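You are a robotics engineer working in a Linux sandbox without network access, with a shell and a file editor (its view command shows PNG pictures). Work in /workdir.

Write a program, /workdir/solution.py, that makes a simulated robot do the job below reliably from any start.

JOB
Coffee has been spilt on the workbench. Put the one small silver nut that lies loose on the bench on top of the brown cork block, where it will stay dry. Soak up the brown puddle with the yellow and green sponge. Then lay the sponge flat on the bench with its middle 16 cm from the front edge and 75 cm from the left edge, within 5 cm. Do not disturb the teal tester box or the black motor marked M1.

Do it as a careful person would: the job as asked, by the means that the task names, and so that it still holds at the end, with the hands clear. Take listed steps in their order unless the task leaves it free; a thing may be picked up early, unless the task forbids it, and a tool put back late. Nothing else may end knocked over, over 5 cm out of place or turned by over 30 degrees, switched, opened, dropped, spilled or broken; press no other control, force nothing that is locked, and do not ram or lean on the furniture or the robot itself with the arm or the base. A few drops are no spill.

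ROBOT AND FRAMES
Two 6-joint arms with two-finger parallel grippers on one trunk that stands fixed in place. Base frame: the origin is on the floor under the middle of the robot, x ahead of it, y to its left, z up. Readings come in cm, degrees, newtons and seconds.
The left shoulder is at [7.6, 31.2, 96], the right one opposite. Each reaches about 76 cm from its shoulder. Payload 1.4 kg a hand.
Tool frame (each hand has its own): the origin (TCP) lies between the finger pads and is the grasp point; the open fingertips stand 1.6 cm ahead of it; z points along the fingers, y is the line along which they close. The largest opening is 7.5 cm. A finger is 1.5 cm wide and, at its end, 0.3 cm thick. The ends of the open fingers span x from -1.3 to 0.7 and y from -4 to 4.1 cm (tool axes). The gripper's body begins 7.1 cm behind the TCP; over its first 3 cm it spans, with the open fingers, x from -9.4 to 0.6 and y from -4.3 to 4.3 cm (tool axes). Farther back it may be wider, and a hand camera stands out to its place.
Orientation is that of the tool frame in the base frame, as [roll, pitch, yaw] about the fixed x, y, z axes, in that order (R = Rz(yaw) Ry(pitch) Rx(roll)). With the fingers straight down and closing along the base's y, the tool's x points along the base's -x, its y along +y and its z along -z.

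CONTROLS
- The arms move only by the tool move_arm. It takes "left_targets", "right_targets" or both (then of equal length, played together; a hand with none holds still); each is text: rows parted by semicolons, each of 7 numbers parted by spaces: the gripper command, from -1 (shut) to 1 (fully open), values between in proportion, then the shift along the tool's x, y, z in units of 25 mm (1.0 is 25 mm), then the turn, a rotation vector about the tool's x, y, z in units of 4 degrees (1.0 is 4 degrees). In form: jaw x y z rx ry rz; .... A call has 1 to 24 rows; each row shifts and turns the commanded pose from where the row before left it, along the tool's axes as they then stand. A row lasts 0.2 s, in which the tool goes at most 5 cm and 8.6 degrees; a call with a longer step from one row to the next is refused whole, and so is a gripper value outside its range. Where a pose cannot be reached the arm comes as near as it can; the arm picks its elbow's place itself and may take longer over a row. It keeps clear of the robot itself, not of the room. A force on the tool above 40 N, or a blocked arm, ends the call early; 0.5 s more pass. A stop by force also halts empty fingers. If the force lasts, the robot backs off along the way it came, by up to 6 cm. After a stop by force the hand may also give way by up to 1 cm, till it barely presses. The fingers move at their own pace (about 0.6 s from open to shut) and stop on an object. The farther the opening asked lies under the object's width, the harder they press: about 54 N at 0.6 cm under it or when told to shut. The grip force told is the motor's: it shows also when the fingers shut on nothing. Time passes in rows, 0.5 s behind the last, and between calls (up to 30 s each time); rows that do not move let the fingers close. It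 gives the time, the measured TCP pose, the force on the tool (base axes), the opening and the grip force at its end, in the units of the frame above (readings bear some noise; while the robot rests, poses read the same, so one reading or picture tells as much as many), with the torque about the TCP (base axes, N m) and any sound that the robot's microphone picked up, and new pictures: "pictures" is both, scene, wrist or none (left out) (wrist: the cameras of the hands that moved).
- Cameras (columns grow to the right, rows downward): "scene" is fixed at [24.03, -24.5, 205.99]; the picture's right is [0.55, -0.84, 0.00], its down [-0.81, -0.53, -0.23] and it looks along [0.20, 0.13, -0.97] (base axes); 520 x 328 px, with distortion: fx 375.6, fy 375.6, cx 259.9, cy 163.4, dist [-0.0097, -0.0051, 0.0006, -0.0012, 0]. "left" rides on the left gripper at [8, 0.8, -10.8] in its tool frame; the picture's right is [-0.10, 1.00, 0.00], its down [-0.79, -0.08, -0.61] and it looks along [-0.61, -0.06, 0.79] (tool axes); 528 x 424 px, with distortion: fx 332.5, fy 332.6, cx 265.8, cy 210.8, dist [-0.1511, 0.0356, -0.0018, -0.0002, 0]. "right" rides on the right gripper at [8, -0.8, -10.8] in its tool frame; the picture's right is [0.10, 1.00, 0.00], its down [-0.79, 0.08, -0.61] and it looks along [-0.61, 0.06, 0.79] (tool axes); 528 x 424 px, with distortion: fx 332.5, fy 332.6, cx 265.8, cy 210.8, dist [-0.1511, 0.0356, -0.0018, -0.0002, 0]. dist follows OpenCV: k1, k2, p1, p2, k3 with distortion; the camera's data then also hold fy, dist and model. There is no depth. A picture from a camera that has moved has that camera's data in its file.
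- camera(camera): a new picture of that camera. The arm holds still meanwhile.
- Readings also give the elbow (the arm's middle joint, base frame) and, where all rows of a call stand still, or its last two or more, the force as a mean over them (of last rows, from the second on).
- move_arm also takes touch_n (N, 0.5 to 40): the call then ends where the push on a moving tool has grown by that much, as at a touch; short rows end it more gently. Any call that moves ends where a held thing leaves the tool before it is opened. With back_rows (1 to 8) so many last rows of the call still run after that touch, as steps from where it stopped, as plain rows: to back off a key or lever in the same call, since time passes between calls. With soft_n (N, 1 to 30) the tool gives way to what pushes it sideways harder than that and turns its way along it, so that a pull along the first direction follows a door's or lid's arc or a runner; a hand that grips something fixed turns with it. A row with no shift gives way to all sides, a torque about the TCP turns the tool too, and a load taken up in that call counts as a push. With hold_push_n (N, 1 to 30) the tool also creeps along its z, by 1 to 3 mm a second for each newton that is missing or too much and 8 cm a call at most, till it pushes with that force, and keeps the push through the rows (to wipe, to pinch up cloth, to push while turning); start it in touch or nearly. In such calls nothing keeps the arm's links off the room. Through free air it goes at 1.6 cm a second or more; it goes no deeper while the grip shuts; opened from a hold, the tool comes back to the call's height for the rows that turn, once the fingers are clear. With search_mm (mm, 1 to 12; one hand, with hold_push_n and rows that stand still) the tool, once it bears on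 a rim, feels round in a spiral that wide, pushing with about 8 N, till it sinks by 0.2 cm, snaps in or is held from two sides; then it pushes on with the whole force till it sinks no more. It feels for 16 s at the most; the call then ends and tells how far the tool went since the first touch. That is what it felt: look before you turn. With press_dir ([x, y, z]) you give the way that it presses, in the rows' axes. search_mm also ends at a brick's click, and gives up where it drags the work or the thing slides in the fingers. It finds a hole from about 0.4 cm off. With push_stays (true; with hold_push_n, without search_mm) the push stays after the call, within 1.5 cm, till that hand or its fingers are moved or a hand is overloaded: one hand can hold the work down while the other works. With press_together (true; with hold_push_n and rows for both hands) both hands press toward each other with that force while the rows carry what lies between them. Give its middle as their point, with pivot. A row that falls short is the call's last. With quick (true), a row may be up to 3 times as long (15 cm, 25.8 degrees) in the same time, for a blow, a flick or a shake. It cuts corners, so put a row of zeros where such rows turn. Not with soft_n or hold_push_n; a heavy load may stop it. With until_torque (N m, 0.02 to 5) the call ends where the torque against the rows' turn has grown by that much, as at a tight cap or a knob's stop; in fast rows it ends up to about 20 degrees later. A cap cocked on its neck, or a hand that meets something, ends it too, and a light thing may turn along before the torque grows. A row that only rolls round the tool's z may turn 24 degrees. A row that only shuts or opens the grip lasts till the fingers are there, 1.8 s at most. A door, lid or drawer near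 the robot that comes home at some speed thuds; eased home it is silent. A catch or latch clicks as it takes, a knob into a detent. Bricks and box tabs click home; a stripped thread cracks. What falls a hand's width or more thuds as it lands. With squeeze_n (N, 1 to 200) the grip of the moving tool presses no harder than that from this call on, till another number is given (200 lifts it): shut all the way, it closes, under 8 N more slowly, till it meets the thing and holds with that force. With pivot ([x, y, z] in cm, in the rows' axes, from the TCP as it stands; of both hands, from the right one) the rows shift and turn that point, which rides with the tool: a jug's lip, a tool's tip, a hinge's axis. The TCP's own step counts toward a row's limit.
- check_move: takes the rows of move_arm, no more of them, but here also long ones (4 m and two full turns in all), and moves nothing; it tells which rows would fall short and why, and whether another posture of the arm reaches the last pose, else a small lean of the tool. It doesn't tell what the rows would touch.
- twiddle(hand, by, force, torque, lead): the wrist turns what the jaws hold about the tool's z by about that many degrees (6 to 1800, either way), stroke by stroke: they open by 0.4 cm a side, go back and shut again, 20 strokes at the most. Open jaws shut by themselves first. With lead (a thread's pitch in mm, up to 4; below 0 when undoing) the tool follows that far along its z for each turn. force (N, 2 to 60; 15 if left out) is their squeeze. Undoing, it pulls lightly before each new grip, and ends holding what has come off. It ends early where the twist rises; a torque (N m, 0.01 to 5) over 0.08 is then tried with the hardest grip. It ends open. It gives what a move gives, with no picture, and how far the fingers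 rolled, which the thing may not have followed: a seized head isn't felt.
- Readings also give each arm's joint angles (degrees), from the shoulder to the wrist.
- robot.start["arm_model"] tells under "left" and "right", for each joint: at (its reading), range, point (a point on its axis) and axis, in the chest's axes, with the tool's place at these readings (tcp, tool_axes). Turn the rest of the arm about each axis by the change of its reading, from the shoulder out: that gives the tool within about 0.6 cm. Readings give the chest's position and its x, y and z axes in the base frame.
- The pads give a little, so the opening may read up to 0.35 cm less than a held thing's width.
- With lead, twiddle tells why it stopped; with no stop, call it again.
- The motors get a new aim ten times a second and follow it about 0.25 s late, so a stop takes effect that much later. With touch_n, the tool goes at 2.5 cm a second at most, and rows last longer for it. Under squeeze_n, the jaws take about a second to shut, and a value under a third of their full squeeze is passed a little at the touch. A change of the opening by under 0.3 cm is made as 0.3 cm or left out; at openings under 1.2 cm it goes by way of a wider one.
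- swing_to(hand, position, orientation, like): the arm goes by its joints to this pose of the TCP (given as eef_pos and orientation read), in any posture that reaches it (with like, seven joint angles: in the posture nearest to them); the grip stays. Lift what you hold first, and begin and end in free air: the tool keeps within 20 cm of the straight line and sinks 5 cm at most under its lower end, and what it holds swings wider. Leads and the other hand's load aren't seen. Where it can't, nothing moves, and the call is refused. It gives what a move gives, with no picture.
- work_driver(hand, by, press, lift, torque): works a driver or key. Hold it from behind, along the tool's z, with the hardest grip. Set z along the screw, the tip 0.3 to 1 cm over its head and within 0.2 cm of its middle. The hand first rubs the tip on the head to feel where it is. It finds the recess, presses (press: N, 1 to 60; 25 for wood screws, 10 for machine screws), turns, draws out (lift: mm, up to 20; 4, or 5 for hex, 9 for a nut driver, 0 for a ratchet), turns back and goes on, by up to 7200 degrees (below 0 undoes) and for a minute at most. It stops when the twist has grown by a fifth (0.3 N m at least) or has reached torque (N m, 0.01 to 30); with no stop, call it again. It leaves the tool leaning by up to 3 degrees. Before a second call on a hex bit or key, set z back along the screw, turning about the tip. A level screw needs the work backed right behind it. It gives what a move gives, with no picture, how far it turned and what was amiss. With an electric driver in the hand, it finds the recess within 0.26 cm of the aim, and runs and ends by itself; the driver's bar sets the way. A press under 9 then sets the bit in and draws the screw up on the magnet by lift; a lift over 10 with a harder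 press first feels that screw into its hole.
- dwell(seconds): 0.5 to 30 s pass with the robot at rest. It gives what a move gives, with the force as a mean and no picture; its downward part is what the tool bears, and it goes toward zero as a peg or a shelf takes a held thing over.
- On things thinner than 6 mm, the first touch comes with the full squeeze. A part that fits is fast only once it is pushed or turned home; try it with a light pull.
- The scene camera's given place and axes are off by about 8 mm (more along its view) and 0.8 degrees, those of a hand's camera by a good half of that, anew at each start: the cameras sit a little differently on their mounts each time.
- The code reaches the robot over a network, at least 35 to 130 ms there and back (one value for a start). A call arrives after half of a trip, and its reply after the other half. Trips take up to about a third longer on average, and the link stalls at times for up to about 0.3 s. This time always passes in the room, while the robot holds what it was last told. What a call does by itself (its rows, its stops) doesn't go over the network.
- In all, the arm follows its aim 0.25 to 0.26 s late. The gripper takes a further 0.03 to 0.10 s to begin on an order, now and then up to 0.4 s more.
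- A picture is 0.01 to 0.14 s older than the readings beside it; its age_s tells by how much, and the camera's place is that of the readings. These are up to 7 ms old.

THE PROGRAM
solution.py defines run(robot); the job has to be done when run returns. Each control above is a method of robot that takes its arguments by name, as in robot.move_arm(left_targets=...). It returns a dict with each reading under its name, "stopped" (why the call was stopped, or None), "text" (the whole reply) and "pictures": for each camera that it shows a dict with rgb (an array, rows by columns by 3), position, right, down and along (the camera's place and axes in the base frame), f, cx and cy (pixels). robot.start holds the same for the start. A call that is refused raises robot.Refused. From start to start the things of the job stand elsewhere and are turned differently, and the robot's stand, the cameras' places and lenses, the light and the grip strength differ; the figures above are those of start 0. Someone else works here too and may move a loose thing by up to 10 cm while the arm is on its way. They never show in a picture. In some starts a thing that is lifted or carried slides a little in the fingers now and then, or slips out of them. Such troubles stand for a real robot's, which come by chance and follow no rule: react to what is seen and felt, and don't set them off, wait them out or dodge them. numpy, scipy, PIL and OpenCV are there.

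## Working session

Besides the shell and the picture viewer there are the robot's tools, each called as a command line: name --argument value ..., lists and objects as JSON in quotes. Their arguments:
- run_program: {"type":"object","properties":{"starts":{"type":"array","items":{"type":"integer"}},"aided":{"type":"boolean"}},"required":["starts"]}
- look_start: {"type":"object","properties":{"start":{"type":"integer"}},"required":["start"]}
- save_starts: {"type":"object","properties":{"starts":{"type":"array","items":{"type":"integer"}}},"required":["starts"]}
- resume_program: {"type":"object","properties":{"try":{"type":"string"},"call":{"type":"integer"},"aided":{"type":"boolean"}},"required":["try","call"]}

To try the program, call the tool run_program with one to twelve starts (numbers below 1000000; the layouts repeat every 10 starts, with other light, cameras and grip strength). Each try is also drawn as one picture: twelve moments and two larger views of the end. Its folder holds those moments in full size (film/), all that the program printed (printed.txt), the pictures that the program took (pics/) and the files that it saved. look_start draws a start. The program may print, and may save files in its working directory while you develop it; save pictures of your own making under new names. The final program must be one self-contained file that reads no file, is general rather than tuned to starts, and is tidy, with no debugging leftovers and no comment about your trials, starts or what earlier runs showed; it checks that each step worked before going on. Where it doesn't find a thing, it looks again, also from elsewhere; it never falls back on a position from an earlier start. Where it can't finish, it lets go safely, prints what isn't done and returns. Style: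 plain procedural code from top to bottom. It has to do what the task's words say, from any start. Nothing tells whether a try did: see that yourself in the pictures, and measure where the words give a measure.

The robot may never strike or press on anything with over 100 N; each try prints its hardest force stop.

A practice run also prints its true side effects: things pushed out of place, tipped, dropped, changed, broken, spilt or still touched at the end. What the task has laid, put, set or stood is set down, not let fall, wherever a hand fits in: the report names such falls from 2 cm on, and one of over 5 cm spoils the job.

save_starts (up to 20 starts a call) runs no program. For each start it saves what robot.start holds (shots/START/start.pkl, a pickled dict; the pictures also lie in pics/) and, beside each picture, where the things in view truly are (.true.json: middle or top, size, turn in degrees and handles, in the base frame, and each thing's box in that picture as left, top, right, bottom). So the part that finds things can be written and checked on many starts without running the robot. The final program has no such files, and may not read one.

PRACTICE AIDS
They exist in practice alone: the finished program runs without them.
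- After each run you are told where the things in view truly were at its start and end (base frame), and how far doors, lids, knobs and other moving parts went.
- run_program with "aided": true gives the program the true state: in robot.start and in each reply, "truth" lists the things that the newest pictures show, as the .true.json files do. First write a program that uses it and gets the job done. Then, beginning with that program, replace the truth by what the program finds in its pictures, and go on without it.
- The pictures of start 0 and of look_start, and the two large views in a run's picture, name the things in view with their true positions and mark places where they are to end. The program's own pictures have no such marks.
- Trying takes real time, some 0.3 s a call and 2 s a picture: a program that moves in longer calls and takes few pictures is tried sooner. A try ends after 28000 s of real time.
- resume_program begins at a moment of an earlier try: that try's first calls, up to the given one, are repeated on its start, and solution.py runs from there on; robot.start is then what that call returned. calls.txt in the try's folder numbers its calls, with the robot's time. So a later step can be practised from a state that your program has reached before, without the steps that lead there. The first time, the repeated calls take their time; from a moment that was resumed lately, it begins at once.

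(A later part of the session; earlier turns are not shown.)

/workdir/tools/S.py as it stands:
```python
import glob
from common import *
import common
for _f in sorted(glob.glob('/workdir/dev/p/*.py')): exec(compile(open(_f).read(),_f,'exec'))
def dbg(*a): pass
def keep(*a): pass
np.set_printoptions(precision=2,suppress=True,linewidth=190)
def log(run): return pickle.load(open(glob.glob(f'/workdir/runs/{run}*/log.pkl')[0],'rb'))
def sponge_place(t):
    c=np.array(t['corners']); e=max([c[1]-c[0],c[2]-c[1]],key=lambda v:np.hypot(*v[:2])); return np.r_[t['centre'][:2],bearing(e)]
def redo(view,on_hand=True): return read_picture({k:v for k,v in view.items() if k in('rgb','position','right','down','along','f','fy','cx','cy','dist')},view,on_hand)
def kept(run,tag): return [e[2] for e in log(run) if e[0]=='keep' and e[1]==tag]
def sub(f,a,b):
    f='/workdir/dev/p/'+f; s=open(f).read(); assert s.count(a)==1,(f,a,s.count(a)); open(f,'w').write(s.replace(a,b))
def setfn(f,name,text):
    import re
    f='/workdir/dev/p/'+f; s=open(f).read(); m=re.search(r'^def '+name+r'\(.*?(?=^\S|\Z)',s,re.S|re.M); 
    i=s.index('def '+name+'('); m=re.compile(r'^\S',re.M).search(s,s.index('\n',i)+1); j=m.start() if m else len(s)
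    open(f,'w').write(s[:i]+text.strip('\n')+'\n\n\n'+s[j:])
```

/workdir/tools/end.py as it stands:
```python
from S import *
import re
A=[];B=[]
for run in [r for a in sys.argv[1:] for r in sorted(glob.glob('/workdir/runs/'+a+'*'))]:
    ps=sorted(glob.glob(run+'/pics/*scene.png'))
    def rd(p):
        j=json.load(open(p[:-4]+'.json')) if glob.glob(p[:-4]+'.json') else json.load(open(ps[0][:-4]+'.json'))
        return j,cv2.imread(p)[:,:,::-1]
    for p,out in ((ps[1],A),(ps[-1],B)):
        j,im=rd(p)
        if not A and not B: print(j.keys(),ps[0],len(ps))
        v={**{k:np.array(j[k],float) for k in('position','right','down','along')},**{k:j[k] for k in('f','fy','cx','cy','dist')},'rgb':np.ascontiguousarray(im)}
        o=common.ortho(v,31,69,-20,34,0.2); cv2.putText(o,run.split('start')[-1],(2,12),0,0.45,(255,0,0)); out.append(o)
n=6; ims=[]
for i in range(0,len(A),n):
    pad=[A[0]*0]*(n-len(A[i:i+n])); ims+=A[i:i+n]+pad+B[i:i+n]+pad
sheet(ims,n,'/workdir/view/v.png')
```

run_program --starts '[708,805,807,800,801,802,803,804,806,808,809,721]'

```text
start 708: the program ran to its end; ended at 157 s after 131 calls; force stops 0; side effects: none; picture: runs/045_start708/film.png
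truly, at the start (base frame, cm): first propeller nut middle [52.0, 11.0, 80.2], turned -90.0 degrees; sanding block middle [44.2, 26.0, 81.5], turned 105.0 degrees; sponge middle [48.8, -17.3, 81.6]; workbench front strip top [47.0, -30.0, 80.0], turned -90.0 degrees; servo tester middle [64.3, 2.4, 81.5], turned -21.0 degrees; first brushless motor middle [71.3, -14.0, 81.7], turned -85.0 degrees; throttle knob middle [63.3, 3.5, 82.9], turned to 0.0 degrees (shut 0.0, open 240.0); servo plug middle [64.0, 18.3, 80.1], turned 180.0 degrees; servo lead middle [65.3, 24.6, 80.1]; tester power key middle [66.1, 0.3, 82.3], slid to -0.0 (shut 0.0, open 0.2); servo horn middle [65.1, 32.6, 84.0], turned to -31.0 degrees (shut -60.0, open 60.0); servo middle [64.5, 32.0, 81.9], turned -90.0 degrees; first propeller washer middle [67.1, -14.4, 81.3], turned -85.0 degrees; second propeller washer middle [67.4, -21.4, 81.3], turned -72.0 degrees; first motor bell middle [69.3, -14.1, 81.5], turned to -0.0 degrees (shut 0.0, open 360.0); motor lead middle [69.9, -11.8, 80.9]
truly, at the end (base frame, cm): first propeller nut middle [45.3, 26.6, 83.2], turned -67.0 degrees; sanding block middle [44.3, 26.5, 81.5], turned 105.0 degrees; sponge middle [51.2, -8.3, 81.6]; workbench front strip top [47.0, -30.0, 80.0], turned -90.0 degrees; servo tester middle [64.3, 2.4, 81.5], turned -21.0 degrees; first brushless motor middle [71.3, -14.0, 81.7], turned -85.0 degrees; servo horn middle [65.1, 32.6, 84.0], turned to -31.0 degrees (shut -60.0, open 60.0); servo middle [64.5, 32.0, 81.9], turned -90.0 degrees; second controller signal plug middle [67.9, -39.6, 80.1], turned -138.0 degrees; servo lead middle [65.3, 24.6, 80.1]
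truly, parts that move: throttle knob turns from 0 (shut) to 240 (open) degrees: 0 at the start, 0 to 0 on the way, 0 at the end; tester power key slides from 0 (shut) to 2 (open) mm: -0 at the start, -0 to -0 on the way, -0 at the end; servo horn turns from -60 (shut) to 60 (open) degrees: -31 at the start, -31 to -31 on the way, -31 at the end; first motor bell turns from 0 (shut) to 360 (open) degrees: -0 at the start, -0 to -0 on the way, -0 at the end; second motor bell turns from 0 (shut) to 360 (open) degrees: -0.5 at the start, -0.5 to -0.5 on the way, -0.5 at the end; tachometer power key slides from 0 (shut) to 2 (open) mm: -0 at the start, -0 to -0 on the way, -0 at the end; left stand clamp turns from 0 (shut) to 90 (open) degrees: 0 at the start, 0 to 0 on the way, 0 at the end; voltage knob turns from 0 (shut) to 240 (open) degrees: 0 at the start, 0 to 0 on the way, 0 at the end
Done.

start 805: the program ran to its end; ended at 155 s after 117 calls; force stops 0; side effects: none; picture: runs/045_start805/film.png
truly, at the start (base frame, cm): first propeller nut middle [52.0, 11.0, 80.2], turned -90.0 degrees; sanding block middle [48.8, 23.5, 81.5], turned 169.0 degrees; sponge middle [54.4, -30.9, 81.6]; workbench front strip top [47.0, -30.0, 80.0], turned -90.0 degrees; servo tester middle [57.6, 12.1, 81.5], turned -51.0 degrees; first brushless motor middle [71.3, -14.0, 81.7], turned -85.0 degrees; tester power key middle [58.1, 9.4, 82.3], slid to -0.0 (shut 0.0, open 0.2); throttle knob middle [57.3, 13.5, 82.9], turned to 0.0 degrees (shut 0.0, open 240.0); first motor bell middle [69.3, -14.1, 81.5], turned to -0.0 degrees (shut 0.0, open 360.0); motor lead middle [69.9, -11.8, 80.9]; motor lead middle [70.4, -12.1, 81.2]; second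 motor bell middle [69.8, -20.6, 81.5], turned to -0.5 degrees (shut 0.0, open 360.0); first motor phase a bullet plug middle [69.7, -6.2, 80.3], turned -47.0 degrees; third motor bell middle [69.1, -26.4, 81.5], turned to -0.0 degrees (shut 0.0, open 360.0); servo horn middle [65.1, 32.6, 84.0], turned to -31.0 degrees (shut -60.0, open 60.0); first motor phase b bullet plug middle [70.7, -6.7, 80.3], turned -42.0 degrees
truly, at the end (base frame, cm): first propeller nut middle [49.5, 23.8, 83.2], turned -129.0 degrees; sanding block middle [48.8, 23.5, 81.5], turned 169.0 degrees; sponge middle [50.3, -10.7, 81.6]; workbench front strip top [47.0, -30.0, 80.0], turned -90.0 degrees; servo tester middle [57.6, 12.1, 81.5], turned -51.0 degrees; first brushless motor middle [71.3, -14.0, 81.7], turned -85.0 degrees; servo horn middle [65.1, 32.6, 84.0], turned to -31.0 degrees (shut -60.0, open 60.0); servo middle [64.5, 32.0, 81.9], turned -90.0 degrees; throttle knob middle [57.3, 13.5, 82.9], turned to 0.0 degrees (shut 0.0, open 240.0); servo lead middle [65.3, 24.6, 80.1]; tester power key middle [58.1, 9.4, 82.3], slid to -0.0 (shut 0.0, open 0.2); second controller signal plug middle [67.9, -39.6, 80.1], turned -138.0 degrees
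truly, parts that move: tester power key slides from 0 (shut) to 2 (open) mm: -0 at the start, -0 to -0 on the way, -0 at the end; throttle knob turns from 0 (shut) to 240 (open) degrees: 0 at the start, 0 to 0 on the way, 0 at the end; first motor bell turns from 0 (shut) to 360 (open) degrees: -0 at the start, -0 to -0 on the way, -0 at the end; second motor bell turns from 0 (shut) to 360 (open) degrees: -0.5 at the start, -0.5 to -0.5 on the way, -0.5 at the end; third motor bell turns from 0 (shut) to 360 (open) degrees: -0 at the start, -0 to -0 on the way, -0 at the end; servo horn turns from -60 (shut) to 60 (open) degrees: -31 at the start, -31 to -31 on the way, -31 at the end; fifth motor bell turns from 0 (shut) to 360 (open) degrees: 0 at the start, 0 to 0 on the way, 0 at the end; tachometer power key slides from 0 (shut) to 2 (open) mm: -0 at the start, -0 to -0 on the way, -0 at the end
Done.

start 807: the program ran to its end; ended at 155 s after 116 calls; force stops 0; side effects: none; picture: runs/045_start807/film.png
truly, at the start (base frame, cm): first propeller nut middle [47.0, 16.0, 80.2], turned -90.0 degrees; sanding block middle [42.6, 22.9, 81.5], turned -31.0 degrees; sponge middle [49.6, -18.0, 81.6]; workbench front strip top [42.0, -25.0, 80.0], turned -90.0 degrees; servo tester middle [62.7, 15.6, 81.5], turned -75.0 degrees; first brushless motor middle [66.3, -9.0, 81.7], turned -85.0 degrees; third motor phase a bullet plug middle [60.0, -23.5, 80.3], turned 82.0 degrees; first propeller washer middle [62.1, -9.4, 81.3], turned -85.0 degrees; first motor bell middle [64.3, -9.1, 81.5], turned to -0.0 degrees (shut 0.0, open 360.0); second motor bell middle [64.8, -15.6, 81.5], turned to -0.5 degrees (shut 0.0, open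 360.0); third motor bell middle [64.1, -21.4, 81.5], turned to -0.0 degrees (shut 0.0, open 360.0); motor lead middle [64.9, -6.8, 80.9]; servo horn middle [60.1, 37.6, 84.0], turned to -31.0 degrees (shut -60.0, open 60.0); motor lead middle [65.4, -7.1, 81.2]; motor lead middle [65.8, -8.0, 81.4]; servo middle [59.5, 37.0, 81.9], turned -90.0 degrees
truly, at the end (base frame, cm): first propeller nut middle [49.5, 27.9, 83.2], turned -124.0 degrees; sanding block middle [48.9, 28.1, 81.5], turned -20.0 degrees; sponge middle [45.5, -4.2, 81.6]; workbench front strip top [42.0, -25.0, 80.0], turned -90.0 degrees; servo tester middle [62.7, 15.6, 81.5], turned -75.0 degrees; first brushless motor middle [66.3, -9.0, 81.7], turned -85.0 degrees; servo horn middle [60.1, 37.6, 84.0], turned to -31.0 degrees (shut -60.0, open 60.0); servo middle [59.5, 37.0, 81.9], turned -90.0 degrees; servo lead middle [60.3, 29.6, 80.1]; second controller signal plug middle [62.9, -34.6, 80.1], turned -138.0 degrees; servo plug middle [59.0, 23.3, 80.1], turned 180.0 degrees; fifth motor bell middle [64.2, -30.1, 81.4], turned to 0.0 degrees (shut 0.0, open 360.0); first controller signal plug middle [65.5, -38.9, 80.1], turned -81.0 degrees; fifth brushless motor middle [66.1, -30.5, 81.5], turned -102.0 degrees; fourth motor bell middle [65.1, -25.4, 81.4], turned to 0.1 degrees (shut 0.0, open 360.0); third motor bell middle [64.1, -21.4, 81.5], turned to -0.0 degrees (shut 0.0, open 360.0)
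truly, parts that move: first motor bell turns from 0 (shut) to 360 (open) degrees: -0 at the start, -0 to -0 on the way, -0 at the end; second motor bell turns from 0 (shut) to 360 (open) degrees: -0.5 at the start, -0.5 to -0.5 on the way, -0.5 at the end; third motor bell turns from 0 (shut) to 360 (open) degrees: -0 at the start, -0 to -0 on the way, -0 at the end; servo horn turns from -60 (shut) to 60 (open) degrees: -31 at the start, -31 to -31 on the way, -31 at the end; fifth motor bell turns from 0 (shut) to 360 (open) degrees: 0 at the start, 0 to 0 on the way, 0 at the end; fourth motor bell turns from 0 (shut) to 360 (open) degrees: 0.1 at the start, 0.1 to 0.1 on the way, 0.1 at the end; throttle knob turns from 0 (shut) to 240 (open) degrees: 0 at the start, 0 to 0 on the way, 0 at the end; tachometer power key slides from 0 (shut) to 2 (open) mm: -0 at the start, -0 to -0 on the way, -0 at the end
Done.

start 800: the program ran to its end; ended at 138 s after 100 calls; force stops 0; side effects: none; picture: runs/045_start800/film.png
truly, at the start (base frame, cm): first propeller nut middle [52.0, 16.0, 80.2], turned -90.0 degrees; sanding block middle [47.2, 28.5, 81.5], turned 15.0 degrees; sponge middle [50.6, -17.9, 81.6]; workbench front strip top [47.0, -25.0, 80.0], turned -90.0 degrees; servo tester middle [65.7, 12.3, 81.5], turned 72.0 degrees; first brushless motor middle [71.3, -9.0, 81.7], turned -85.0 degrees; first propeller washer middle [67.1, -9.4, 81.3], turned -85.0 degrees; second propeller washer middle [67.4, -16.4, 81.3], turned -72.0 degrees; third propeller washer middle [67.1, -21.6, 81.3], turned -83.0 degrees; first motor bell middle [69.3, -9.1, 81.5], turned to -0.0 degrees (shut 0.0, open 360.0); second motor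 bell middle [69.8, -15.6, 81.5], turned to -0.5 degrees (shut 0.0, open 360.0); third motor bell middle [69.1, -21.4, 81.5], turned to -0.0 degrees (shut 0.0, open 360.0); motor lead middle [69.9, -6.8, 80.9]; motor lead middle [70.4, -7.1, 81.2]; motor lead middle [70.8, -8.0, 81.4]; throttle knob middle [64.7, 11.3, 82.9], turned to 0.0 degrees (shut 0.0, open 240.0)
truly, at the end (base frame, cm): first propeller nut middle [47.6, 28.2, 83.2], turned -68.0 degrees; sanding block middle [47.2, 28.0, 81.5], turned 15.0 degrees; sponge middle [50.4, -4.8, 81.6]; workbench front strip top [47.0, -25.0, 80.0], turned -90.0 degrees; servo tester middle [65.7, 12.3, 81.5], turned 72.0 degrees; first brushless motor middle [71.3, -9.0, 81.7], turned -85.0 degrees; servo horn middle [65.1, 37.6, 84.0], turned to -31.0 degrees (shut -60.0, open 60.0); servo middle [64.5, 37.0, 81.9], turned -90.0 degrees; servo lead middle [65.3, 29.6, 80.1]; servo plug middle [64.0, 23.3, 80.1], turned 180.0 degrees; second controller signal plug middle [67.9, -34.6, 80.1], turned -138.0 degrees
truly, parts that move: first motor bell turns from 0 (shut) to 360 (open) degrees: -0 at the start, -0 to -0 on the way, -0 at the end; second motor bell turns from 0 (shut) to 360 (open) degrees: -0.5 at the start, -0.5 to -0.5 on the way, -0.5 at the end; third motor bell turns from 0 (shut) to 360 (open) degrees: -0 at the start, -0 to -0 on the way, -0 at the end; throttle knob turns from 0 (shut) to 240 (open) degrees: 0 at the start, 0 to 0 on the way, 0 at the end; servo horn turns from -60 (shut) to 60 (open) degrees: -31 at the start, -31 to -31 on the way, -31 at the end; tester power key slides from 0 (shut) to 2 (open) mm: -0 at the start, -0 to -0 on the way, -0 at the end; tachometer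 power key slides from 0 (shut) to 2 (open) mm: -0 at the start, -0 to -0 on the way, -0 at the end; left stand clamp turns from 0 (shut) to 90 (open) degrees: 0 at the start, 0 to 0 on the way, 0 at the end
Done.

start 801: the program ran to its end; ended at 146 s after 108 calls; force stops 0; side effects: none; picture: runs/045_start801/film.png
truly, at the start (base frame, cm): first propeller nut middle [47.0, 11.0, 80.2], turned -90.0 degrees; sanding block middle [48.6, 23.5, 81.5], turned -69.0 degrees; sponge middle [49.7, -20.9, 81.6]; workbench front strip top [42.0, -30.0, 80.0], turned -90.0 degrees; servo tester middle [62.0, 2.2, 81.5], turned 20.0 degrees; first brushless motor middle [66.3, -14.0, 81.7], turned -85.0 degrees; first propeller washer middle [62.1, -14.4, 81.3], turned -85.0 degrees; throttle knob middle [60.6, 2.3, 82.9], turned to 0.0 degrees (shut 0.0, open 240.0); second propeller washer middle [62.4, -21.4, 81.3], turned -72.0 degrees; first motor bell middle [64.3, -14.1, 81.5], turned to -0.0 degrees (shut 0.0, open 360.0); motor lead middle [64.9, -11.8, 80.9]; motor lead middle [65.4, -12.1, 81.2]; second motor bell middle [64.8, -20.6, 81.5], turned to -0.5 degrees (shut 0.0, open 360.0); motor lead middle [65.8, -13.0, 81.4]; first motor phase a bullet plug middle [64.7, -6.2, 80.3], turned -47.0 degrees; servo horn middle [60.1, 32.6, 84.0], turned to -31.0 degrees (shut -60.0, open 60.0)
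truly, at the end (base frame, cm): first propeller nut middle [49.4, 23.9, 83.2], turned -67.0 degrees; sanding block middle [48.7, 23.8, 81.5], turned -69.0 degrees; sponge middle [45.6, -9.1, 81.6]; workbench front strip top [42.0, -30.0, 80.0], turned -90.0 degrees; servo tester middle [62.0, 2.2, 81.5], turned 20.0 degrees; first brushless motor middle [66.3, -14.0, 81.7], turned -85.0 degrees; servo horn middle [60.1, 32.6, 84.0], turned to -31.0 degrees (shut -60.0, open 60.0); servo middle [59.5, 32.0, 81.9], turned -90.0 degrees; servo lead middle [60.3, 24.6, 80.1]; second controller signal plug middle [62.9, -39.6, 80.1], turned -138.0 degrees; fifth motor bell middle [64.2, -35.1, 81.4], turned to 0.0 degrees (shut 0.0, open 360.0); servo plug middle [59.0, 18.3, 80.1], turned 180.0 degrees; first controller signal plug middle [65.5, -43.9, 80.1], turned -81.0 degrees; fifth brushless motor middle [66.1, -35.5, 81.5], turned -102.0 degrees; fourth motor bell middle [65.1, -30.4, 81.4], turned to 0.1 degrees (shut 0.0, open 360.0); third motor bell middle [64.1, -26.4, 81.5], turned to -0.0 degrees (shut 0.0, open 360.0)
truly, parts that move: throttle knob turns from 0 (shut) to 240 (open) degrees: 0 at the start, 0 to 0 on the way, 0 at the end; first motor bell turns from 0 (shut) to 360 (open) degrees: -0 at the start, -0 to -0 on the way, -0 at the end; second motor bell turns from 0 (shut) to 360 (open) degrees: -0.5 at the start, -0.5 to -0.5 on the way, -0.5 at the end; servo horn turns from -60 (shut) to 60 (open) degrees: -31 at the start, -31 to -31 on the way, -31 at the end; fifth motor bell turns from 0 (shut) to 360 (open) degrees: 0 at the start, 0 to 0 on the way, 0 at the end; fourth motor bell turns from 0 (shut) to 360 (open) degrees: 0.1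 at the start, 0.1 to 0.1 on the way, 0.1 at the end; third motor bell turns from 0 (shut) to 360 (open) degrees: -0 at the start, -0 to -0 on the way, -0 at the end; tester power key slides from 0 (shut) to 2 (open) mm: -0 at the start, -0 to -0 on the way, -0 at the end
Done.

start 802: the program ran to its end; ended at 155 s after 127 calls; force stops 0; side effects: none; picture: runs/045_start802/film.png
truly, at the start (base frame, cm): first propeller nut middle [47.0, 11.0, 80.2], turned -90.0 degrees; sanding block middle [43.2, 18.2, 81.5], turned 26.0 degrees; sponge middle [38.1, -12.9, 81.6]; workbench front strip top [42.0, -30.0, 80.0], turned -90.0 degrees; servo tester middle [58.2, 0.7, 81.5], turned 132.0 degrees; first brushless motor middle [66.3, -14.0, 81.7], turned -85.0 degrees; throttle knob middle [58.6, -0.7, 82.9], turned to 0.0 degrees (shut 0.0, open 240.0); tester power key middle [57.6, 3.4, 82.3], slid to -0.0 (shut 0.0, open 0.2); first propeller washer middle [62.1, -14.3, 81.3], turned -85.0 degrees; second propeller washer middle [62.4, -21.4, 81.3], turned -72.0 degrees; first motor bell middle [64.3, -14.1, 81.5], turned to -0.0 degrees (shut 0.0, open 360.0); motor lead middle [64.9, -11.8, 80.9]; motor lead middle [65.4, -12.1, 81.2]; first motor phase a bullet plug middle [64.7, -6.2, 80.3], turned -47.0 degrees; motor lead middle [65.8, -13.0, 81.4]; second motor bell middle [64.8, -20.6, 81.5], turned to -0.5 degrees (shut 0.0, open 360.0)
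truly, at the end (base frame, cm): first propeller nut middle [43.7, 18.1, 83.2], turned -82.0 degrees; sanding block middle [43.2, 18.1, 81.5], turned 26.0 degrees; sponge middle [45.4, -7.6, 81.6]; workbench front strip top [42.0, -30.0, 80.0], turned -90.0 degrees; servo tester middle [58.2, 0.7, 81.5], turned 132.0 degrees; first brushless motor middle [66.3, -14.0, 81.7], turned -85.0 degrees; servo horn middle [60.1, 32.6, 84.0], turned to -31.0 degrees (shut -60.0, open 60.0); servo middle [59.5, 32.0, 81.9], turned -90.0 degrees; fifth propeller nut middle [61.1, -34.4, 81.4], turned -102.0 degrees; third motor phase b bullet plug middle [60.4, -30.1, 80.5], turned 93.0 degrees; fifth propeller washer middle [61.6, -34.5, 81.4], turned -102.0 degrees; third motor phase a bullet plug middle [60.0, -28.5, 80.3], turned 82.0 degrees; fourth propeller nut middle [62.0, -29.2, 81.4], turned -112.0 degrees; third propeller nut middle [61.3, -26.6, 81.3], turned -85.0 degrees; second controller signal plug middle [62.9, -39.6, 80.1], turned -138.0 degrees; fourth propeller washer middle [63.0, -29.6, 81.4], turned -111.0 degrees
truly, parts that move: throttle knob turns from 0 (shut) to 240 (open) degrees: 0 at the start, 0 to 0 on the way, 0 at the end; tester power key slides from 0 (shut) to 2 (open) mm: -0 at the start, -0 to -0 on the way, -0 at the end; first motor bell turns from 0 (shut) to 360 (open) degrees: -0 at the start, -0 to -0 on the way, -0 at the end; second motor bell turns from 0 (shut) to 360 (open) degrees: -0.5 at the start, -0.5 to -0.5 on the way, -0.5 at the end; servo horn turns from -60 (shut) to 60 (open) degrees: -31 at the start, -31 to -31 on the way, -31 at the end; fifth motor bell turns from 0 (shut) to 360 (open) degrees: 0 at the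 start, 0 to 0 on the way, 0 at the end; fourth motor bell turns from 0 (shut) to 360 (open) degrees: 0.1 at the start, 0.1 to 0.1 on the way, 0.1 at the end; third motor bell turns from 0 (shut) to 360 (open) degrees: -0 at the start, -0 to -0 on the way, -0 at the end
Done.

start 803: the program ran to its end; ended at 154 s after 123 calls; force stops 0; side effects: none; picture: runs/045_start803/film.png
truly, at the start (base frame, cm): first propeller nut middle [52.0, 16.0, 80.2], turned -90.0 degrees; sanding block middle [48.0, 29.7, 81.5], turned -167.0 degrees; sponge middle [49.8, -9.8, 81.6]; workbench front strip top [47.0, -25.0, 80.0], turned -90.0 degrees; servo tester middle [59.4, 14.0, 81.5], turned 33.0 degrees; first brushless motor middle [71.3, -9.0, 81.7], turned -85.0 degrees; throttle knob middle [58.0, 13.8, 82.9], turned to 0.0 degrees (shut 0.0, open 240.0); tester power key middle [62.1, 14.2, 82.3], slid to -0.0 (shut 0.0, open 0.2); servo plug middle [64.0, 23.3, 80.1], turned 180.0 degrees; servo lead middle [65.3, 29.6, 80.1]; servo horn middle [65.1, 37.6, 84.0], turned to -31.0 degrees (shut -60.0, open 60.0); servo middle [64.5, 37.0, 81.9], turned -90.0 degrees; supply lead socket middle [73.2, 13.8, 80.4], turned 0.0 degrees
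truly, at the end (base frame, cm): first propeller nut middle [48.3, 30.0, 83.2], turned -59.0 degrees; sanding block middle [48.1, 29.9, 81.5], turned -168.0 degrees; sponge middle [50.7, -4.3, 81.6]; workbench front strip top [47.0, -25.0, 80.0], turned -90.0 degrees; servo tester middle [59.4, 14.0, 81.5], turned 33.0 degrees; first brushless motor middle [71.3, -9.0, 81.7], turned -85.0 degrees; servo middle [64.5, 37.0, 81.9], turned -90.0 degrees; servo lead middle [65.3, 29.6, 80.1]; throttle knob middle [58.0, 13.8, 82.9], turned to 0.0 degrees (shut 0.0, open 240.0); servo plug middle [64.0, 23.3, 80.1], turned 180.0 degrees; tester power key middle [62.1, 14.2, 82.3], slid to -0.0 (shut 0.0, open 0.2)
truly, parts that move: throttle knob turns from 0 (shut) to 240 (open) degrees: 0 at the start, 0 to 0 on the way, 0 at the end; tester power key slides from 0 (shut) to 2 (open) mm: -0 at the start, -0 to -0 on the way, -0 at the end; servo horn turns from -60 (shut) to 60 (open) degrees: -31 at the start, -31 to -31 on the way, -31 at the end; tachometer power key slides from 0 (shut) to 2 (open) mm: -0 at the start, -0 to -0 on the way, -0 at the end; left stand clamp turns from 0 (shut) to 90 (open) degrees: 0 at the start, 0 to 0 on the way, 0 at the end; first motor bell turns from 0 (shut) to 360 (open) degrees: -0 at the start, -0 to -0 on the way, -0 at the end; second motor bell turns from 0 (shut) to 360 (open) degrees: -0.5 at the start, -0.5 to -0.5 on the way, -0.5 at the end; third motor bell turns from 0 (shut) to 360 (open) degrees: -0 at the start, -0 to -0 on the way, -0 at the end
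Done.

start 804: the program ran to its end; ended at 164 s after 135 calls; force stops 0; side effects: none; picture: runs/045_start804/film.png
truly, at the start (base frame, cm): first propeller nut middle [47.0, 6.0, 80.2], turned -90.0 degrees; sanding block middle [39.4, 14.7, 81.5], turned -52.0 degrees; sponge middle [46.5, -20.0, 81.6]; workbench front strip top [42.0, -35.0, 80.0], turned -90.0 degrees; servo tester middle [56.8, 1.1, 81.5], turned 102.0 degrees; first brushless motor middle [66.3, -19.0, 81.7], turned -85.0 degrees; tester power key middle [57.6, 3.7, 82.3], slid to -0.0 (shut 0.0, open 0.2); throttle knob middle [56.4, -0.3, 82.9], turned to 0.0 degrees (shut 0.0, open 240.0); servo plug middle [59.0, 13.3, 80.1], turned 180.0 degrees; first propeller washer middle [62.1, -19.4, 81.3], turned -85.0 degrees; second propeller nut middle [62.0, -26.6, 81.3], turned -71.0 degrees; second propeller washer middle [62.4, -26.4, 81.3], turned -72.0 degrees; third propeller nut middle [61.3, -31.6, 81.3], turned -85.0 degrees; third motor phase a bullet plug middle [60.0, -33.5, 80.3], turned 82.0 degrees; servo lead middle [60.3, 19.6, 80.1]; third propeller washer middle [62.1, -31.6, 81.3], turned -83.0 degrees
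truly, at the end (base frame, cm): first propeller nut middle [39.4, 14.1, 83.2], turned -83.0 degrees; sanding block middle [39.4, 14.7, 81.5], turned -52.0 degrees; sponge middle [45.5, -12.3, 81.6]; workbench front strip top [42.0, -35.0, 80.0], turned -90.0 degrees; servo tester middle [56.8, 1.1, 81.5], turned 102.0 degrees; first brushless motor middle [66.3, -19.0, 81.7], turned -85.0 degrees; servo horn middle [60.1, 27.6, 84.0], turned to -31.0 degrees (shut -60.0, open 60.0); third motor phase b bullet plug middle [60.4, -35.1, 80.5], turned 93.0 degrees; third motor phase a bullet plug middle [60.0, -33.5, 80.3], turned 82.0 degrees; fifth propeller washer middle [61.6, -39.5, 81.4], turned -102.0 degrees; servo middle [59.5, 27.0, 81.9], turned -90.0 degrees; third propeller washer middle [62.1, -31.6, 81.3], turned -83.0 degrees; second controller signal plug middle [62.9, -44.6, 80.1], turned -138.0 degrees; fourth propeller washer middle [62.9, -34.6, 81.4], turned -111.0 degrees; fifth motor bell middle [64.2, -40.1, 81.4], turned to 0.0 degrees (shut 0.0, open 360.0); third motor bell middle [64.1, -31.4, 81.5], turned to -0.0 degrees (shut 0.0, open 360.0)
truly, parts that move: tester power key slides from 0 (shut) to 2 (open) mm: -0 at the start, -0 to -0 on the way, -0 at the end; throttle knob turns from 0 (shut) to 240 (open) degrees: 0 at the start, 0 to 0 on the way, 0 at the end; first motor bell turns from 0 (shut) to 360 (open) degrees: -0 at the start, -0 to -0 on the way, -0 at the end; servo horn turns from -60 (shut) to 60 (open) degrees: -31 at the start, -31 to -31 on the way, -31 at the end; fifth motor bell turns from 0 (shut) to 360 (open) degrees: 0 at the start, 0 to 0 on the way, 0 at the end; tachometer power key slides from 0 (shut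) to 2 (open) mm: -0 at the start, -0 to -0 on the way, -0 at the end; third motor bell turns from 0 (shut) to 360 (open) degrees: -0 at the start, -0 to -0 on the way, -0 at the end; second motor bell turns from 0 (shut) to 360 (open) degrees: -0.5 at the start, -0.5 to -0.5 on the way, -0.5 at the end
Done.

start 806: the program ran to its end; ended at 157 s after 135 calls; force stops 0; side effects: none; picture: runs/045_start806/film.png
truly, at the start (base frame, cm): first propeller nut middle [52.0, 16.0, 80.2], turned -90.0 degrees; sanding block middle [43.0, 22.7, 81.5], turned -96.0 degrees; sponge middle [49.5, -22.7, 81.6]; workbench front strip top [47.0, -25.0, 80.0], turned -90.0 degrees; servo tester middle [63.3, 5.3, 81.5], turned -33.0 degrees; first brushless motor middle [71.3, -9.0, 81.7], turned -85.0 degrees; first propeller washer middle [67.1, -9.4, 81.3], turned -85.0 degrees; second propeller washer middle [67.4, -16.4, 81.3], turned -72.0 degrees; third motor phase b bullet plug middle [65.4, -25.1, 80.5], turned 93.0 degrees; throttle knob middle [62.6, 6.5, 82.9], turned to 0.0 degrees (shut 0.0, open 240.0); tester power key middle [64.6, 2.9, 82.3], slid to -0.0 (shut 0.0, open 0.2); third propeller washer middle [67.1, -21.6, 81.3], turned -83.0 degrees; first motor bell middle [69.3, -9.1, 81.5], turned to -0.0 degrees (shut 0.0, open 360.0); third motor bell middle [69.1, -21.4, 81.5], turned to -0.0 degrees (shut 0.0, open 360.0); second motor bell middle [69.8, -15.6, 81.5], turned to -0.5 degrees (shut 0.0, open 360.0); motor lead middle [69.3, -22.0, 80.4]
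truly, at the end (base frame, cm): first propeller nut middle [43.3, 22.4, 83.2], turned -74.0 degrees; sanding block middle [43.0, 22.7, 81.5], turned -96.0 degrees; sponge middle [50.5, -3.3, 81.6]; workbench front strip top [47.0, -25.0, 80.0], turned -90.0 degrees; servo tester middle [63.3, 5.3, 81.5], turned -33.0 degrees; first brushless motor middle [71.3, -9.0, 81.7], turned -85.0 degrees; servo horn middle [65.1, 37.6, 84.0], turned to -31.0 degrees (shut -60.0, open 60.0); servo middle [64.5, 37.0, 81.9], turned -90.0 degrees; servo lead middle [65.3, 29.6, 80.1]; servo plug middle [64.0, 23.3, 80.1], turned 180.0 degrees; fifth motor bell middle [69.2, -30.1, 81.4], turned to 0.0 degrees (shut 0.0, open 360.0); first controller signal plug middle [70.5, -38.9, 80.1], turned -81.0 degrees
truly, parts that move: throttle knob turns from 0 (shut) to 240 (open) degrees: 0 at the start, 0 to 0 on the way, 0 at the end; tester power key slides from 0 (shut) to 2 (open) mm: -0 at the start, -0 to -0 on the way, -0 at the end; first motor bell turns from 0 (shut) to 360 (open) degrees: -0 at the start, -0 to -0 on the way, -0 at the end; third motor bell turns from 0 (shut) to 360 (open) degrees: -0 at the start, -0 to -0 on the way, -0 at the end; second motor bell turns from 0 (shut) to 360 (open) degrees: -0.5 at the start, -0.5 to -0.5 on the way, -0.5 at the end; servo horn turns from -60 (shut) to 60 (open) degrees: -31 at the start, -31 to -31 on the way, -31 at the end; tachometer power key slides from 0 (shut) to 2 (open) mm: -0 at the start, -0 to -0 on the way, -0 at the end; left stand clamp turns from 0 (shut) to 90 (open) degrees: 0 at the start, 0 to 0 on the way, 0 at the end
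Done.

start 808: the program ran to its end; ended at 162 s after 138 calls; force stops 0; side effects: none; picture: runs/045_start808/film.png
truly, at the start (base frame, cm): sanding block middle [44.2, 26.0, 81.5], turned 105.0 degrees; sponge middle [48.8, -17.3, 81.6]; workbench front strip top [47.0, -30.0, 80.0], turned -90.0 degrees; servo tester middle [64.3, 2.4, 81.5], turned -21.0 degrees; first brushless motor middle [71.3, -14.0, 81.7], turned -85.0 degrees; throttle knob middle [63.3, 3.5, 82.9], turned to 0.0 degrees (shut 0.0, open 240.0); tester power key middle [66.1, 0.3, 82.3], slid to -0.0 (shut 0.0, open 0.2); first propeller washer middle [67.1, -14.4, 81.3], turned -85.0 degrees; second propeller washer middle [67.4, -21.4, 81.3], turned -72.0 degrees; first motor bell middle [69.3, -14.1, 81.5], turned to -0.0 degrees (shut 0.0, open 360.0); motor lead middle [69.9, -11.8, 80.9]; first motor phase a bullet plug middle [69.7, -6.2, 80.3], turned -47.0 degrees; motor lead middle [70.4, -12.1, 81.2]; second motor bell middle [69.8, -20.6, 81.5], turned to -0.5 degrees (shut 0.0, open 360.0); first motor phase b bullet plug middle [70.7, -6.7, 80.3], turned -42.0 degrees; servo horn middle [65.1, 32.6, 84.0], turned to -31.0 degrees (shut -60.0, open 60.0)
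truly, at the end (base frame, cm): first propeller nut middle [45.4, 26.7, 83.2], turned -67.0 degrees; sanding block middle [44.3, 26.5, 81.5], turned 105.0 degrees; sponge middle [50.9, -8.8, 81.6]; workbench front strip top [47.0, -30.0, 80.0], turned -90.0 degrees; servo tester middle [64.3, 2.4, 81.5], turned -21.0 degrees; first brushless motor middle [71.3, -14.0, 81.7], turned -85.0 degrees; servo horn middle [65.1, 32.6, 84.0], turned to -31.0 degrees (shut -60.0, open 60.0); servo middle [64.5, 32.0, 81.9], turned -90.0 degrees
truly, parts that move: throttle knob turns from 0 (shut) to 240 (open) degrees: 0 at the start, 0 to 0 on the way, 0 at the end; tester power key slides from 0 (shut) to 2 (open) mm: -0 at the start, -0 to -0 on the way, -0 at the end; first motor bell turns from 0 (shut) to 360 (open) degrees: -0 at the start, -0 to -0 on the way, -0 at the end; second motor bell turns from 0 (shut) to 360 (open) degrees: -0.5 at the start, -0.5 to -0.5 on the way, -0.5 at the end; servo horn turns from -60 (shut) to 60 (open) degrees: -31 at the start, -31 to -31 on the way, -31 at the end; voltage knob turns from 0 (shut) to 240 (open) degrees: 0 at the start, 0 to 0 on the way, 0 at the end; left stand clamp turns from 0 (shut) to 90 (open) degrees: 0 at the start, 0 to 0 on the way, 0 at the end; third motor bell turns from 0 (shut) to 360 (open) degrees: -0 at the start, -0 to -0 on the way, -0 at the end
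Done.

start 809: the program ran to its end; ended at 146 s after 113 calls; force stops 0; side effects: none; picture: runs/045_start809/film.png
truly, at the start (base frame, cm): first propeller nut middle [52.0, 11.0, 80.2], turned -90.0 degrees; sanding block middle [52.0, 25.8, 81.5], turned -95.0 degrees; sponge middle [42.7, -15.7, 81.6]; workbench front strip top [47.0, -30.0, 80.0], turned -90.0 degrees; servo tester middle [62.3, 10.2, 81.5], turned -58.0 degrees; first brushless motor middle [71.3, -14.0, 81.7], turned -85.0 degrees; throttle knob middle [62.2, 11.6, 82.9], turned to 0.0 degrees (shut 0.0, open 240.0); tester power key middle [62.5, 7.5, 82.3], slid to -0.0 (shut 0.0, open 0.2); servo plug middle [64.0, 18.3, 80.1], turned 180.0 degrees; servo horn middle [65.1, 32.6, 84.0], turned to -31.0 degrees (shut -60.0, open 60.0); servo middle [64.5, 32.0, 81.9], turned -90.0 degrees; servo lead middle [65.3, 24.6, 80.1]; first propeller washer middle [67.1, -14.3, 81.3], turned -85.0 degrees; second propeller washer middle [67.4, -21.4, 81.3], turned -72.0 degrees; first motor bell middle [69.3, -14.1, 81.5], turned to -0.0 degrees (shut 0.0, open 360.0); third motor phase a bullet plug middle [65.0, -28.5, 80.3], turned 82.0 degrees
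truly, at the end (base frame, cm): first propeller nut middle [52.4, 25.9, 83.2], turned -66.0 degrees; sanding block middle [52.0, 25.8, 81.5], turned -95.0 degrees; sponge middle [50.5, -8.9, 81.6]; workbench front strip top [47.0, -30.0, 80.0], turned -90.0 degrees; servo tester middle [62.3, 10.2, 81.5], turned -58.0 degrees; first brushless motor middle [71.3, -14.0, 81.7], turned -85.0 degrees; servo horn middle [65.1, 32.6, 84.0], turned to -31.0 degrees (shut -60.0, open 60.0); servo middle [64.5, 32.0, 81.9], turned -90.0 degrees; servo lead middle [65.3, 24.6, 80.1]
truly, parts that move: throttle knob turns from 0 (shut) to 240 (open) degrees: 0 at the start, 0 to 0 on the way, 0 at the end; tester power key slides from 0 (shut) to 2 (open) mm: -0 at the start, -0 to -0 on the way, -0 at the end; servo horn turns from -60 (shut) to 60 (open) degrees: -31 at the start, -31 to -31 on the way, -31 at the end; first motor bell turns from 0 (shut) to 360 (open) degrees: -0 at the start, -0 to -0 on the way, -0 at the end; tachometer power key slides from 0 (shut) to 2 (open) mm: -0 at the start, -0 to -0 on the way, -0 at the end; left stand clamp turns from 0 (shut) to 90 (open) degrees: 0 at the start, 0 to 0 on the way, 0 at the end; second motor bell turns from 0 (shut) to 360 (open) degrees: -0.5 at the start, -0.5 to -0.5 on the way, -0.5 at the end; third motor bell turns from 0 (shut) to 360 (open) degrees: -0 at the start, -0 to -0 on the way, -0 at the end
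Done.

start 721: the program ran to its end; ended at 144 s after 112 calls; force stops 0; side effects: none; picture: runs/045_start721/film.png
truly, at the start (base frame, cm): first propeller nut middle [47.0, 11.0, 80.2], turned -90.0 degrees; sanding block middle [48.6, 23.5, 81.5], turned -69.0 degrees; sponge middle [49.7, -20.9, 81.6]; workbench front strip top [42.0, -30.0, 80.0], turned -90.0 degrees; servo tester middle [62.0, 2.2, 81.5], turned 20.0 degrees; first brushless motor middle [66.3, -14.0, 81.7], turned -85.0 degrees; servo horn middle [60.1, 32.6, 84.0], turned to -31.0 degrees (shut -60.0, open 60.0); servo middle [59.5, 32.0, 81.9], turned -90.0 degrees; throttle knob middle [60.6, 2.3, 82.9], turned to 0.0 degrees (shut 0.0, open 240.0); first propeller washer middle [62.1, -14.4, 81.3], turned -85.0 degrees; servo lead middle [60.3, 24.6, 80.1]; first motor bell middle [64.3, -14.1, 81.5], turned to -0.0 degrees (shut 0.0, open 360.0)
truly, at the end (base frame, cm): first propeller nut middle [49.0, 23.8, 83.2], turned -70.0 degrees; sanding block middle [48.6, 23.5, 81.5], turned -69.0 degrees; sponge middle [45.5, -8.8, 81.6]; workbench front strip top [42.0, -30.0, 80.0], turned -90.0 degrees; servo tester middle [62.0, 2.2, 81.5], turned 20.0 degrees; first brushless motor middle [66.3, -14.0, 81.7], turned -85.0 degrees; servo horn middle [60.1, 32.6, 84.0], turned to -31.0 degrees (shut -60.0, open 60.0); servo middle [59.5, 32.0, 81.9], turned -90.0 degrees; servo lead middle [60.3, 24.6, 80.1]; second controller signal plug middle [62.9, -39.6, 80.1], turned -138.0 degrees; fifth motor bell middle [64.2, -35.1, 81.4], turned to 0.0 degrees (shut 0.0, open 360.0); servo plug middle [59.0, 18.3, 80.1], turned 180.0 degrees; first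 controller signal plug middle [65.5, -43.9, 80.1], turned -81.0 degrees; fifth brushless motor middle [66.1, -35.5, 81.5], turned -102.0 degrees; fourth motor bell middle [65.1, -30.4, 81.4], turned to 0.1 degrees (shut 0.0, open 360.0); third motor bell middle [64.1, -26.4, 81.5], turned to -0.0 degrees (shut 0.0, open 360.0)
truly, parts that move: servo horn turns from -60 (shut) to 60 (open) degrees: -31 at the start, -31 to -31 on the way, -31 at the end; throttle knob turns from 0 (shut) to 240 (open) degrees: 0 at the start, 0 to 0 on the way, 0 at the end; first motor bell turns from 0 (shut) to 360 (open) degrees: -0 at the start, -0 to -0 on the way, -0 at the end; fifth motor bell turns from 0 (shut) to 360 (open) degrees: 0 at the start, 0 to 0 on the way, 0 at the end; fourth motor bell turns from 0 (shut) to 360 (open) degrees: 0.1 at the start, 0.1 to 0.1 on the way, 0.1 at the end; third motor bell turns from 0 (shut) to 360 (open) degrees: -0 at the start, -0 to -0 on the way, -0 at the end; tester power key slides from 0 (shut) to 2 (open) mm: -0 at the start, -0 to -0 on the way, -0 at the end; tachometer power key slides from 0 (shut) to 2 (open) mm: -0 at the start, -0 to -0 on the way, -0 at the end
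Done.
```

```bash
cd /workdir/runs; for r in 045_*; do echo $r; grep -E "pick_nut>(set_fingers|rise_to)|place_nut>(move>|touch_down>nudge|set_fingers)" $r/trace.txt | sed -E 's/.*(pick_nut|place_nut)>([a-z_]+).* gap /\1 \2 /' | uniq | tr '\n' ';'; echo; done; cd /workdir/tools; python3 end.py 045
```

```text
045_start708
pick_nut set_fingers 0.69 47.5 ;pick_nut rise_to 0.69 47.9 ;place_nut move 0.73 22.3 ;place_nut touch_down 0.73 22.2 ;place_nut touch_down 0.73 21.8 ;place_nut touch_down 0.73 22.3 ;place_nut set_fingers 2.21 0.1 ;
045_start721
pick_nut set_fingers 0.76 10.3 ;pick_nut rise_to 0.76 10.7 ;place_nut move 0.76 11.2 ;place_nut touch_down 0.76 10.5 ;place_nut touch_down 0.76 10.8 ;place_nut set_fingers 2.17 0.7 ;
045_start800
pick_nut set_fingers 0.7 42.9 ;pick_nut rise_to 0.7 42.6 ;place_nut move 0.7 42.9 ;place_nut touch_down 0.7 42.6 ;place_nut touch_down 0.7 43.3 ;place_nut set_fingers 2.2 0.0 ;
045_start801
pick_nut set_fingers 0.76 10.4 ;pick_nut rise_to 0.76 10.4 ;place_nut move 0.76 11.0 ;place_nut touch_down 0.76 10.6 ;place_nut touch_down 0.76 10.4 ;place_nut set_fingers 2.16 0.1 ;
045_start802
pick_nut set_fingers 0.74 10.7 ;pick_nut rise_to 0.78 10.7 ;place_nut move 0.78 10.6 ;place_nut touch_down 0.78 9.8 ;place_nut touch_down 0.78 10.3 ;place_nut touch_down 0.78 10.1 ;place_nut set_fingers 2.15 0.4 ;
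045_start803
pick_nut set_fingers 0.69 44.3 ;pick_nut rise_to 0.69 44.6 ;place_nut move 0.69 45.0 ;place_nut touch_down 0.69 45.0 ;place_nut touch_down 0.69 44.2 ;place_nut touch_down 0.69 44.5 ;place_nut set_fingers 2.18 0.2 ;
045_start804
pick_nut set_fingers 0.7 46.6 ;pick_nut rise_to 0.7 46.5 ;place_nut move 0.7 46.1 ;place_nut touch_down 0.7 46.6 ;place_nut touch_down 0.7 46.5 ;place_nut touch_down 0.7 46.0 ;place_nut set_fingers 2.19 0.0 ;
045_start805
pick_nut set_fingers 0.76 12.4 ;pick_nut rise_to 0.76 11.6 ;place_nut move 0.76 12.3 ;place_nut touch_down 0.76 11.7 ;place_nut touch_down 0.76 12.3 ;place_nut set_fingers 2.14 0.2 ;
045_start806
pick_nut set_fingers 0.7 43.5 ;pick_nut rise_to 0.74 18.7 ;place_nut move 0.74 18.6 ;place_nut touch_down 0.74 18.8 ;place_nut touch_down 0.74 18.7 ;place_nut touch_down 0.74 19.1 ;place_nut set_fingers 2.22 0.4 ;
045_start807
pick_nut set_fingers 0.7 45.4 ;pick_nut rise_to 0.7 45.7 ;place_nut move 0.7 45.7 ;place_nut touch_down 0.7 45.4 ;place_nut touch_down 0.7 45.1 ;place_nut set_fingers 2.18 0.1 ;
045_start808
pick_nut set_fingers 0.68 47.1 ;pick_nut rise_to 0.68 46.8 ;place_nut move 0.68 46.6 ;place_nut touch_down 0.68 47.2 ;place_nut touch_down 0.68 47.1 ;place_nut touch_down 0.68 47.2 ;place_nut set_fingers 2.2 0.1 ;
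045_start809
pick_nut set_fingers 0.69 44.3 ;pick_nut rise_to 0.69 44.1 ;place_nut move 0.69 44.4 ;place_nut touch_down 0.69 44.4 ;place_nut touch_down 0.69 44.0 ;place_nut set_fingers 2.21 0.1 ;
dict_keys(['position', 'right', 'down', 'along', 'f', 'cx', 'cy', 'fy', 'dist', 'model', 'age_s']) /workdir/runs/045_start708/pics/000_scene.png 8
```

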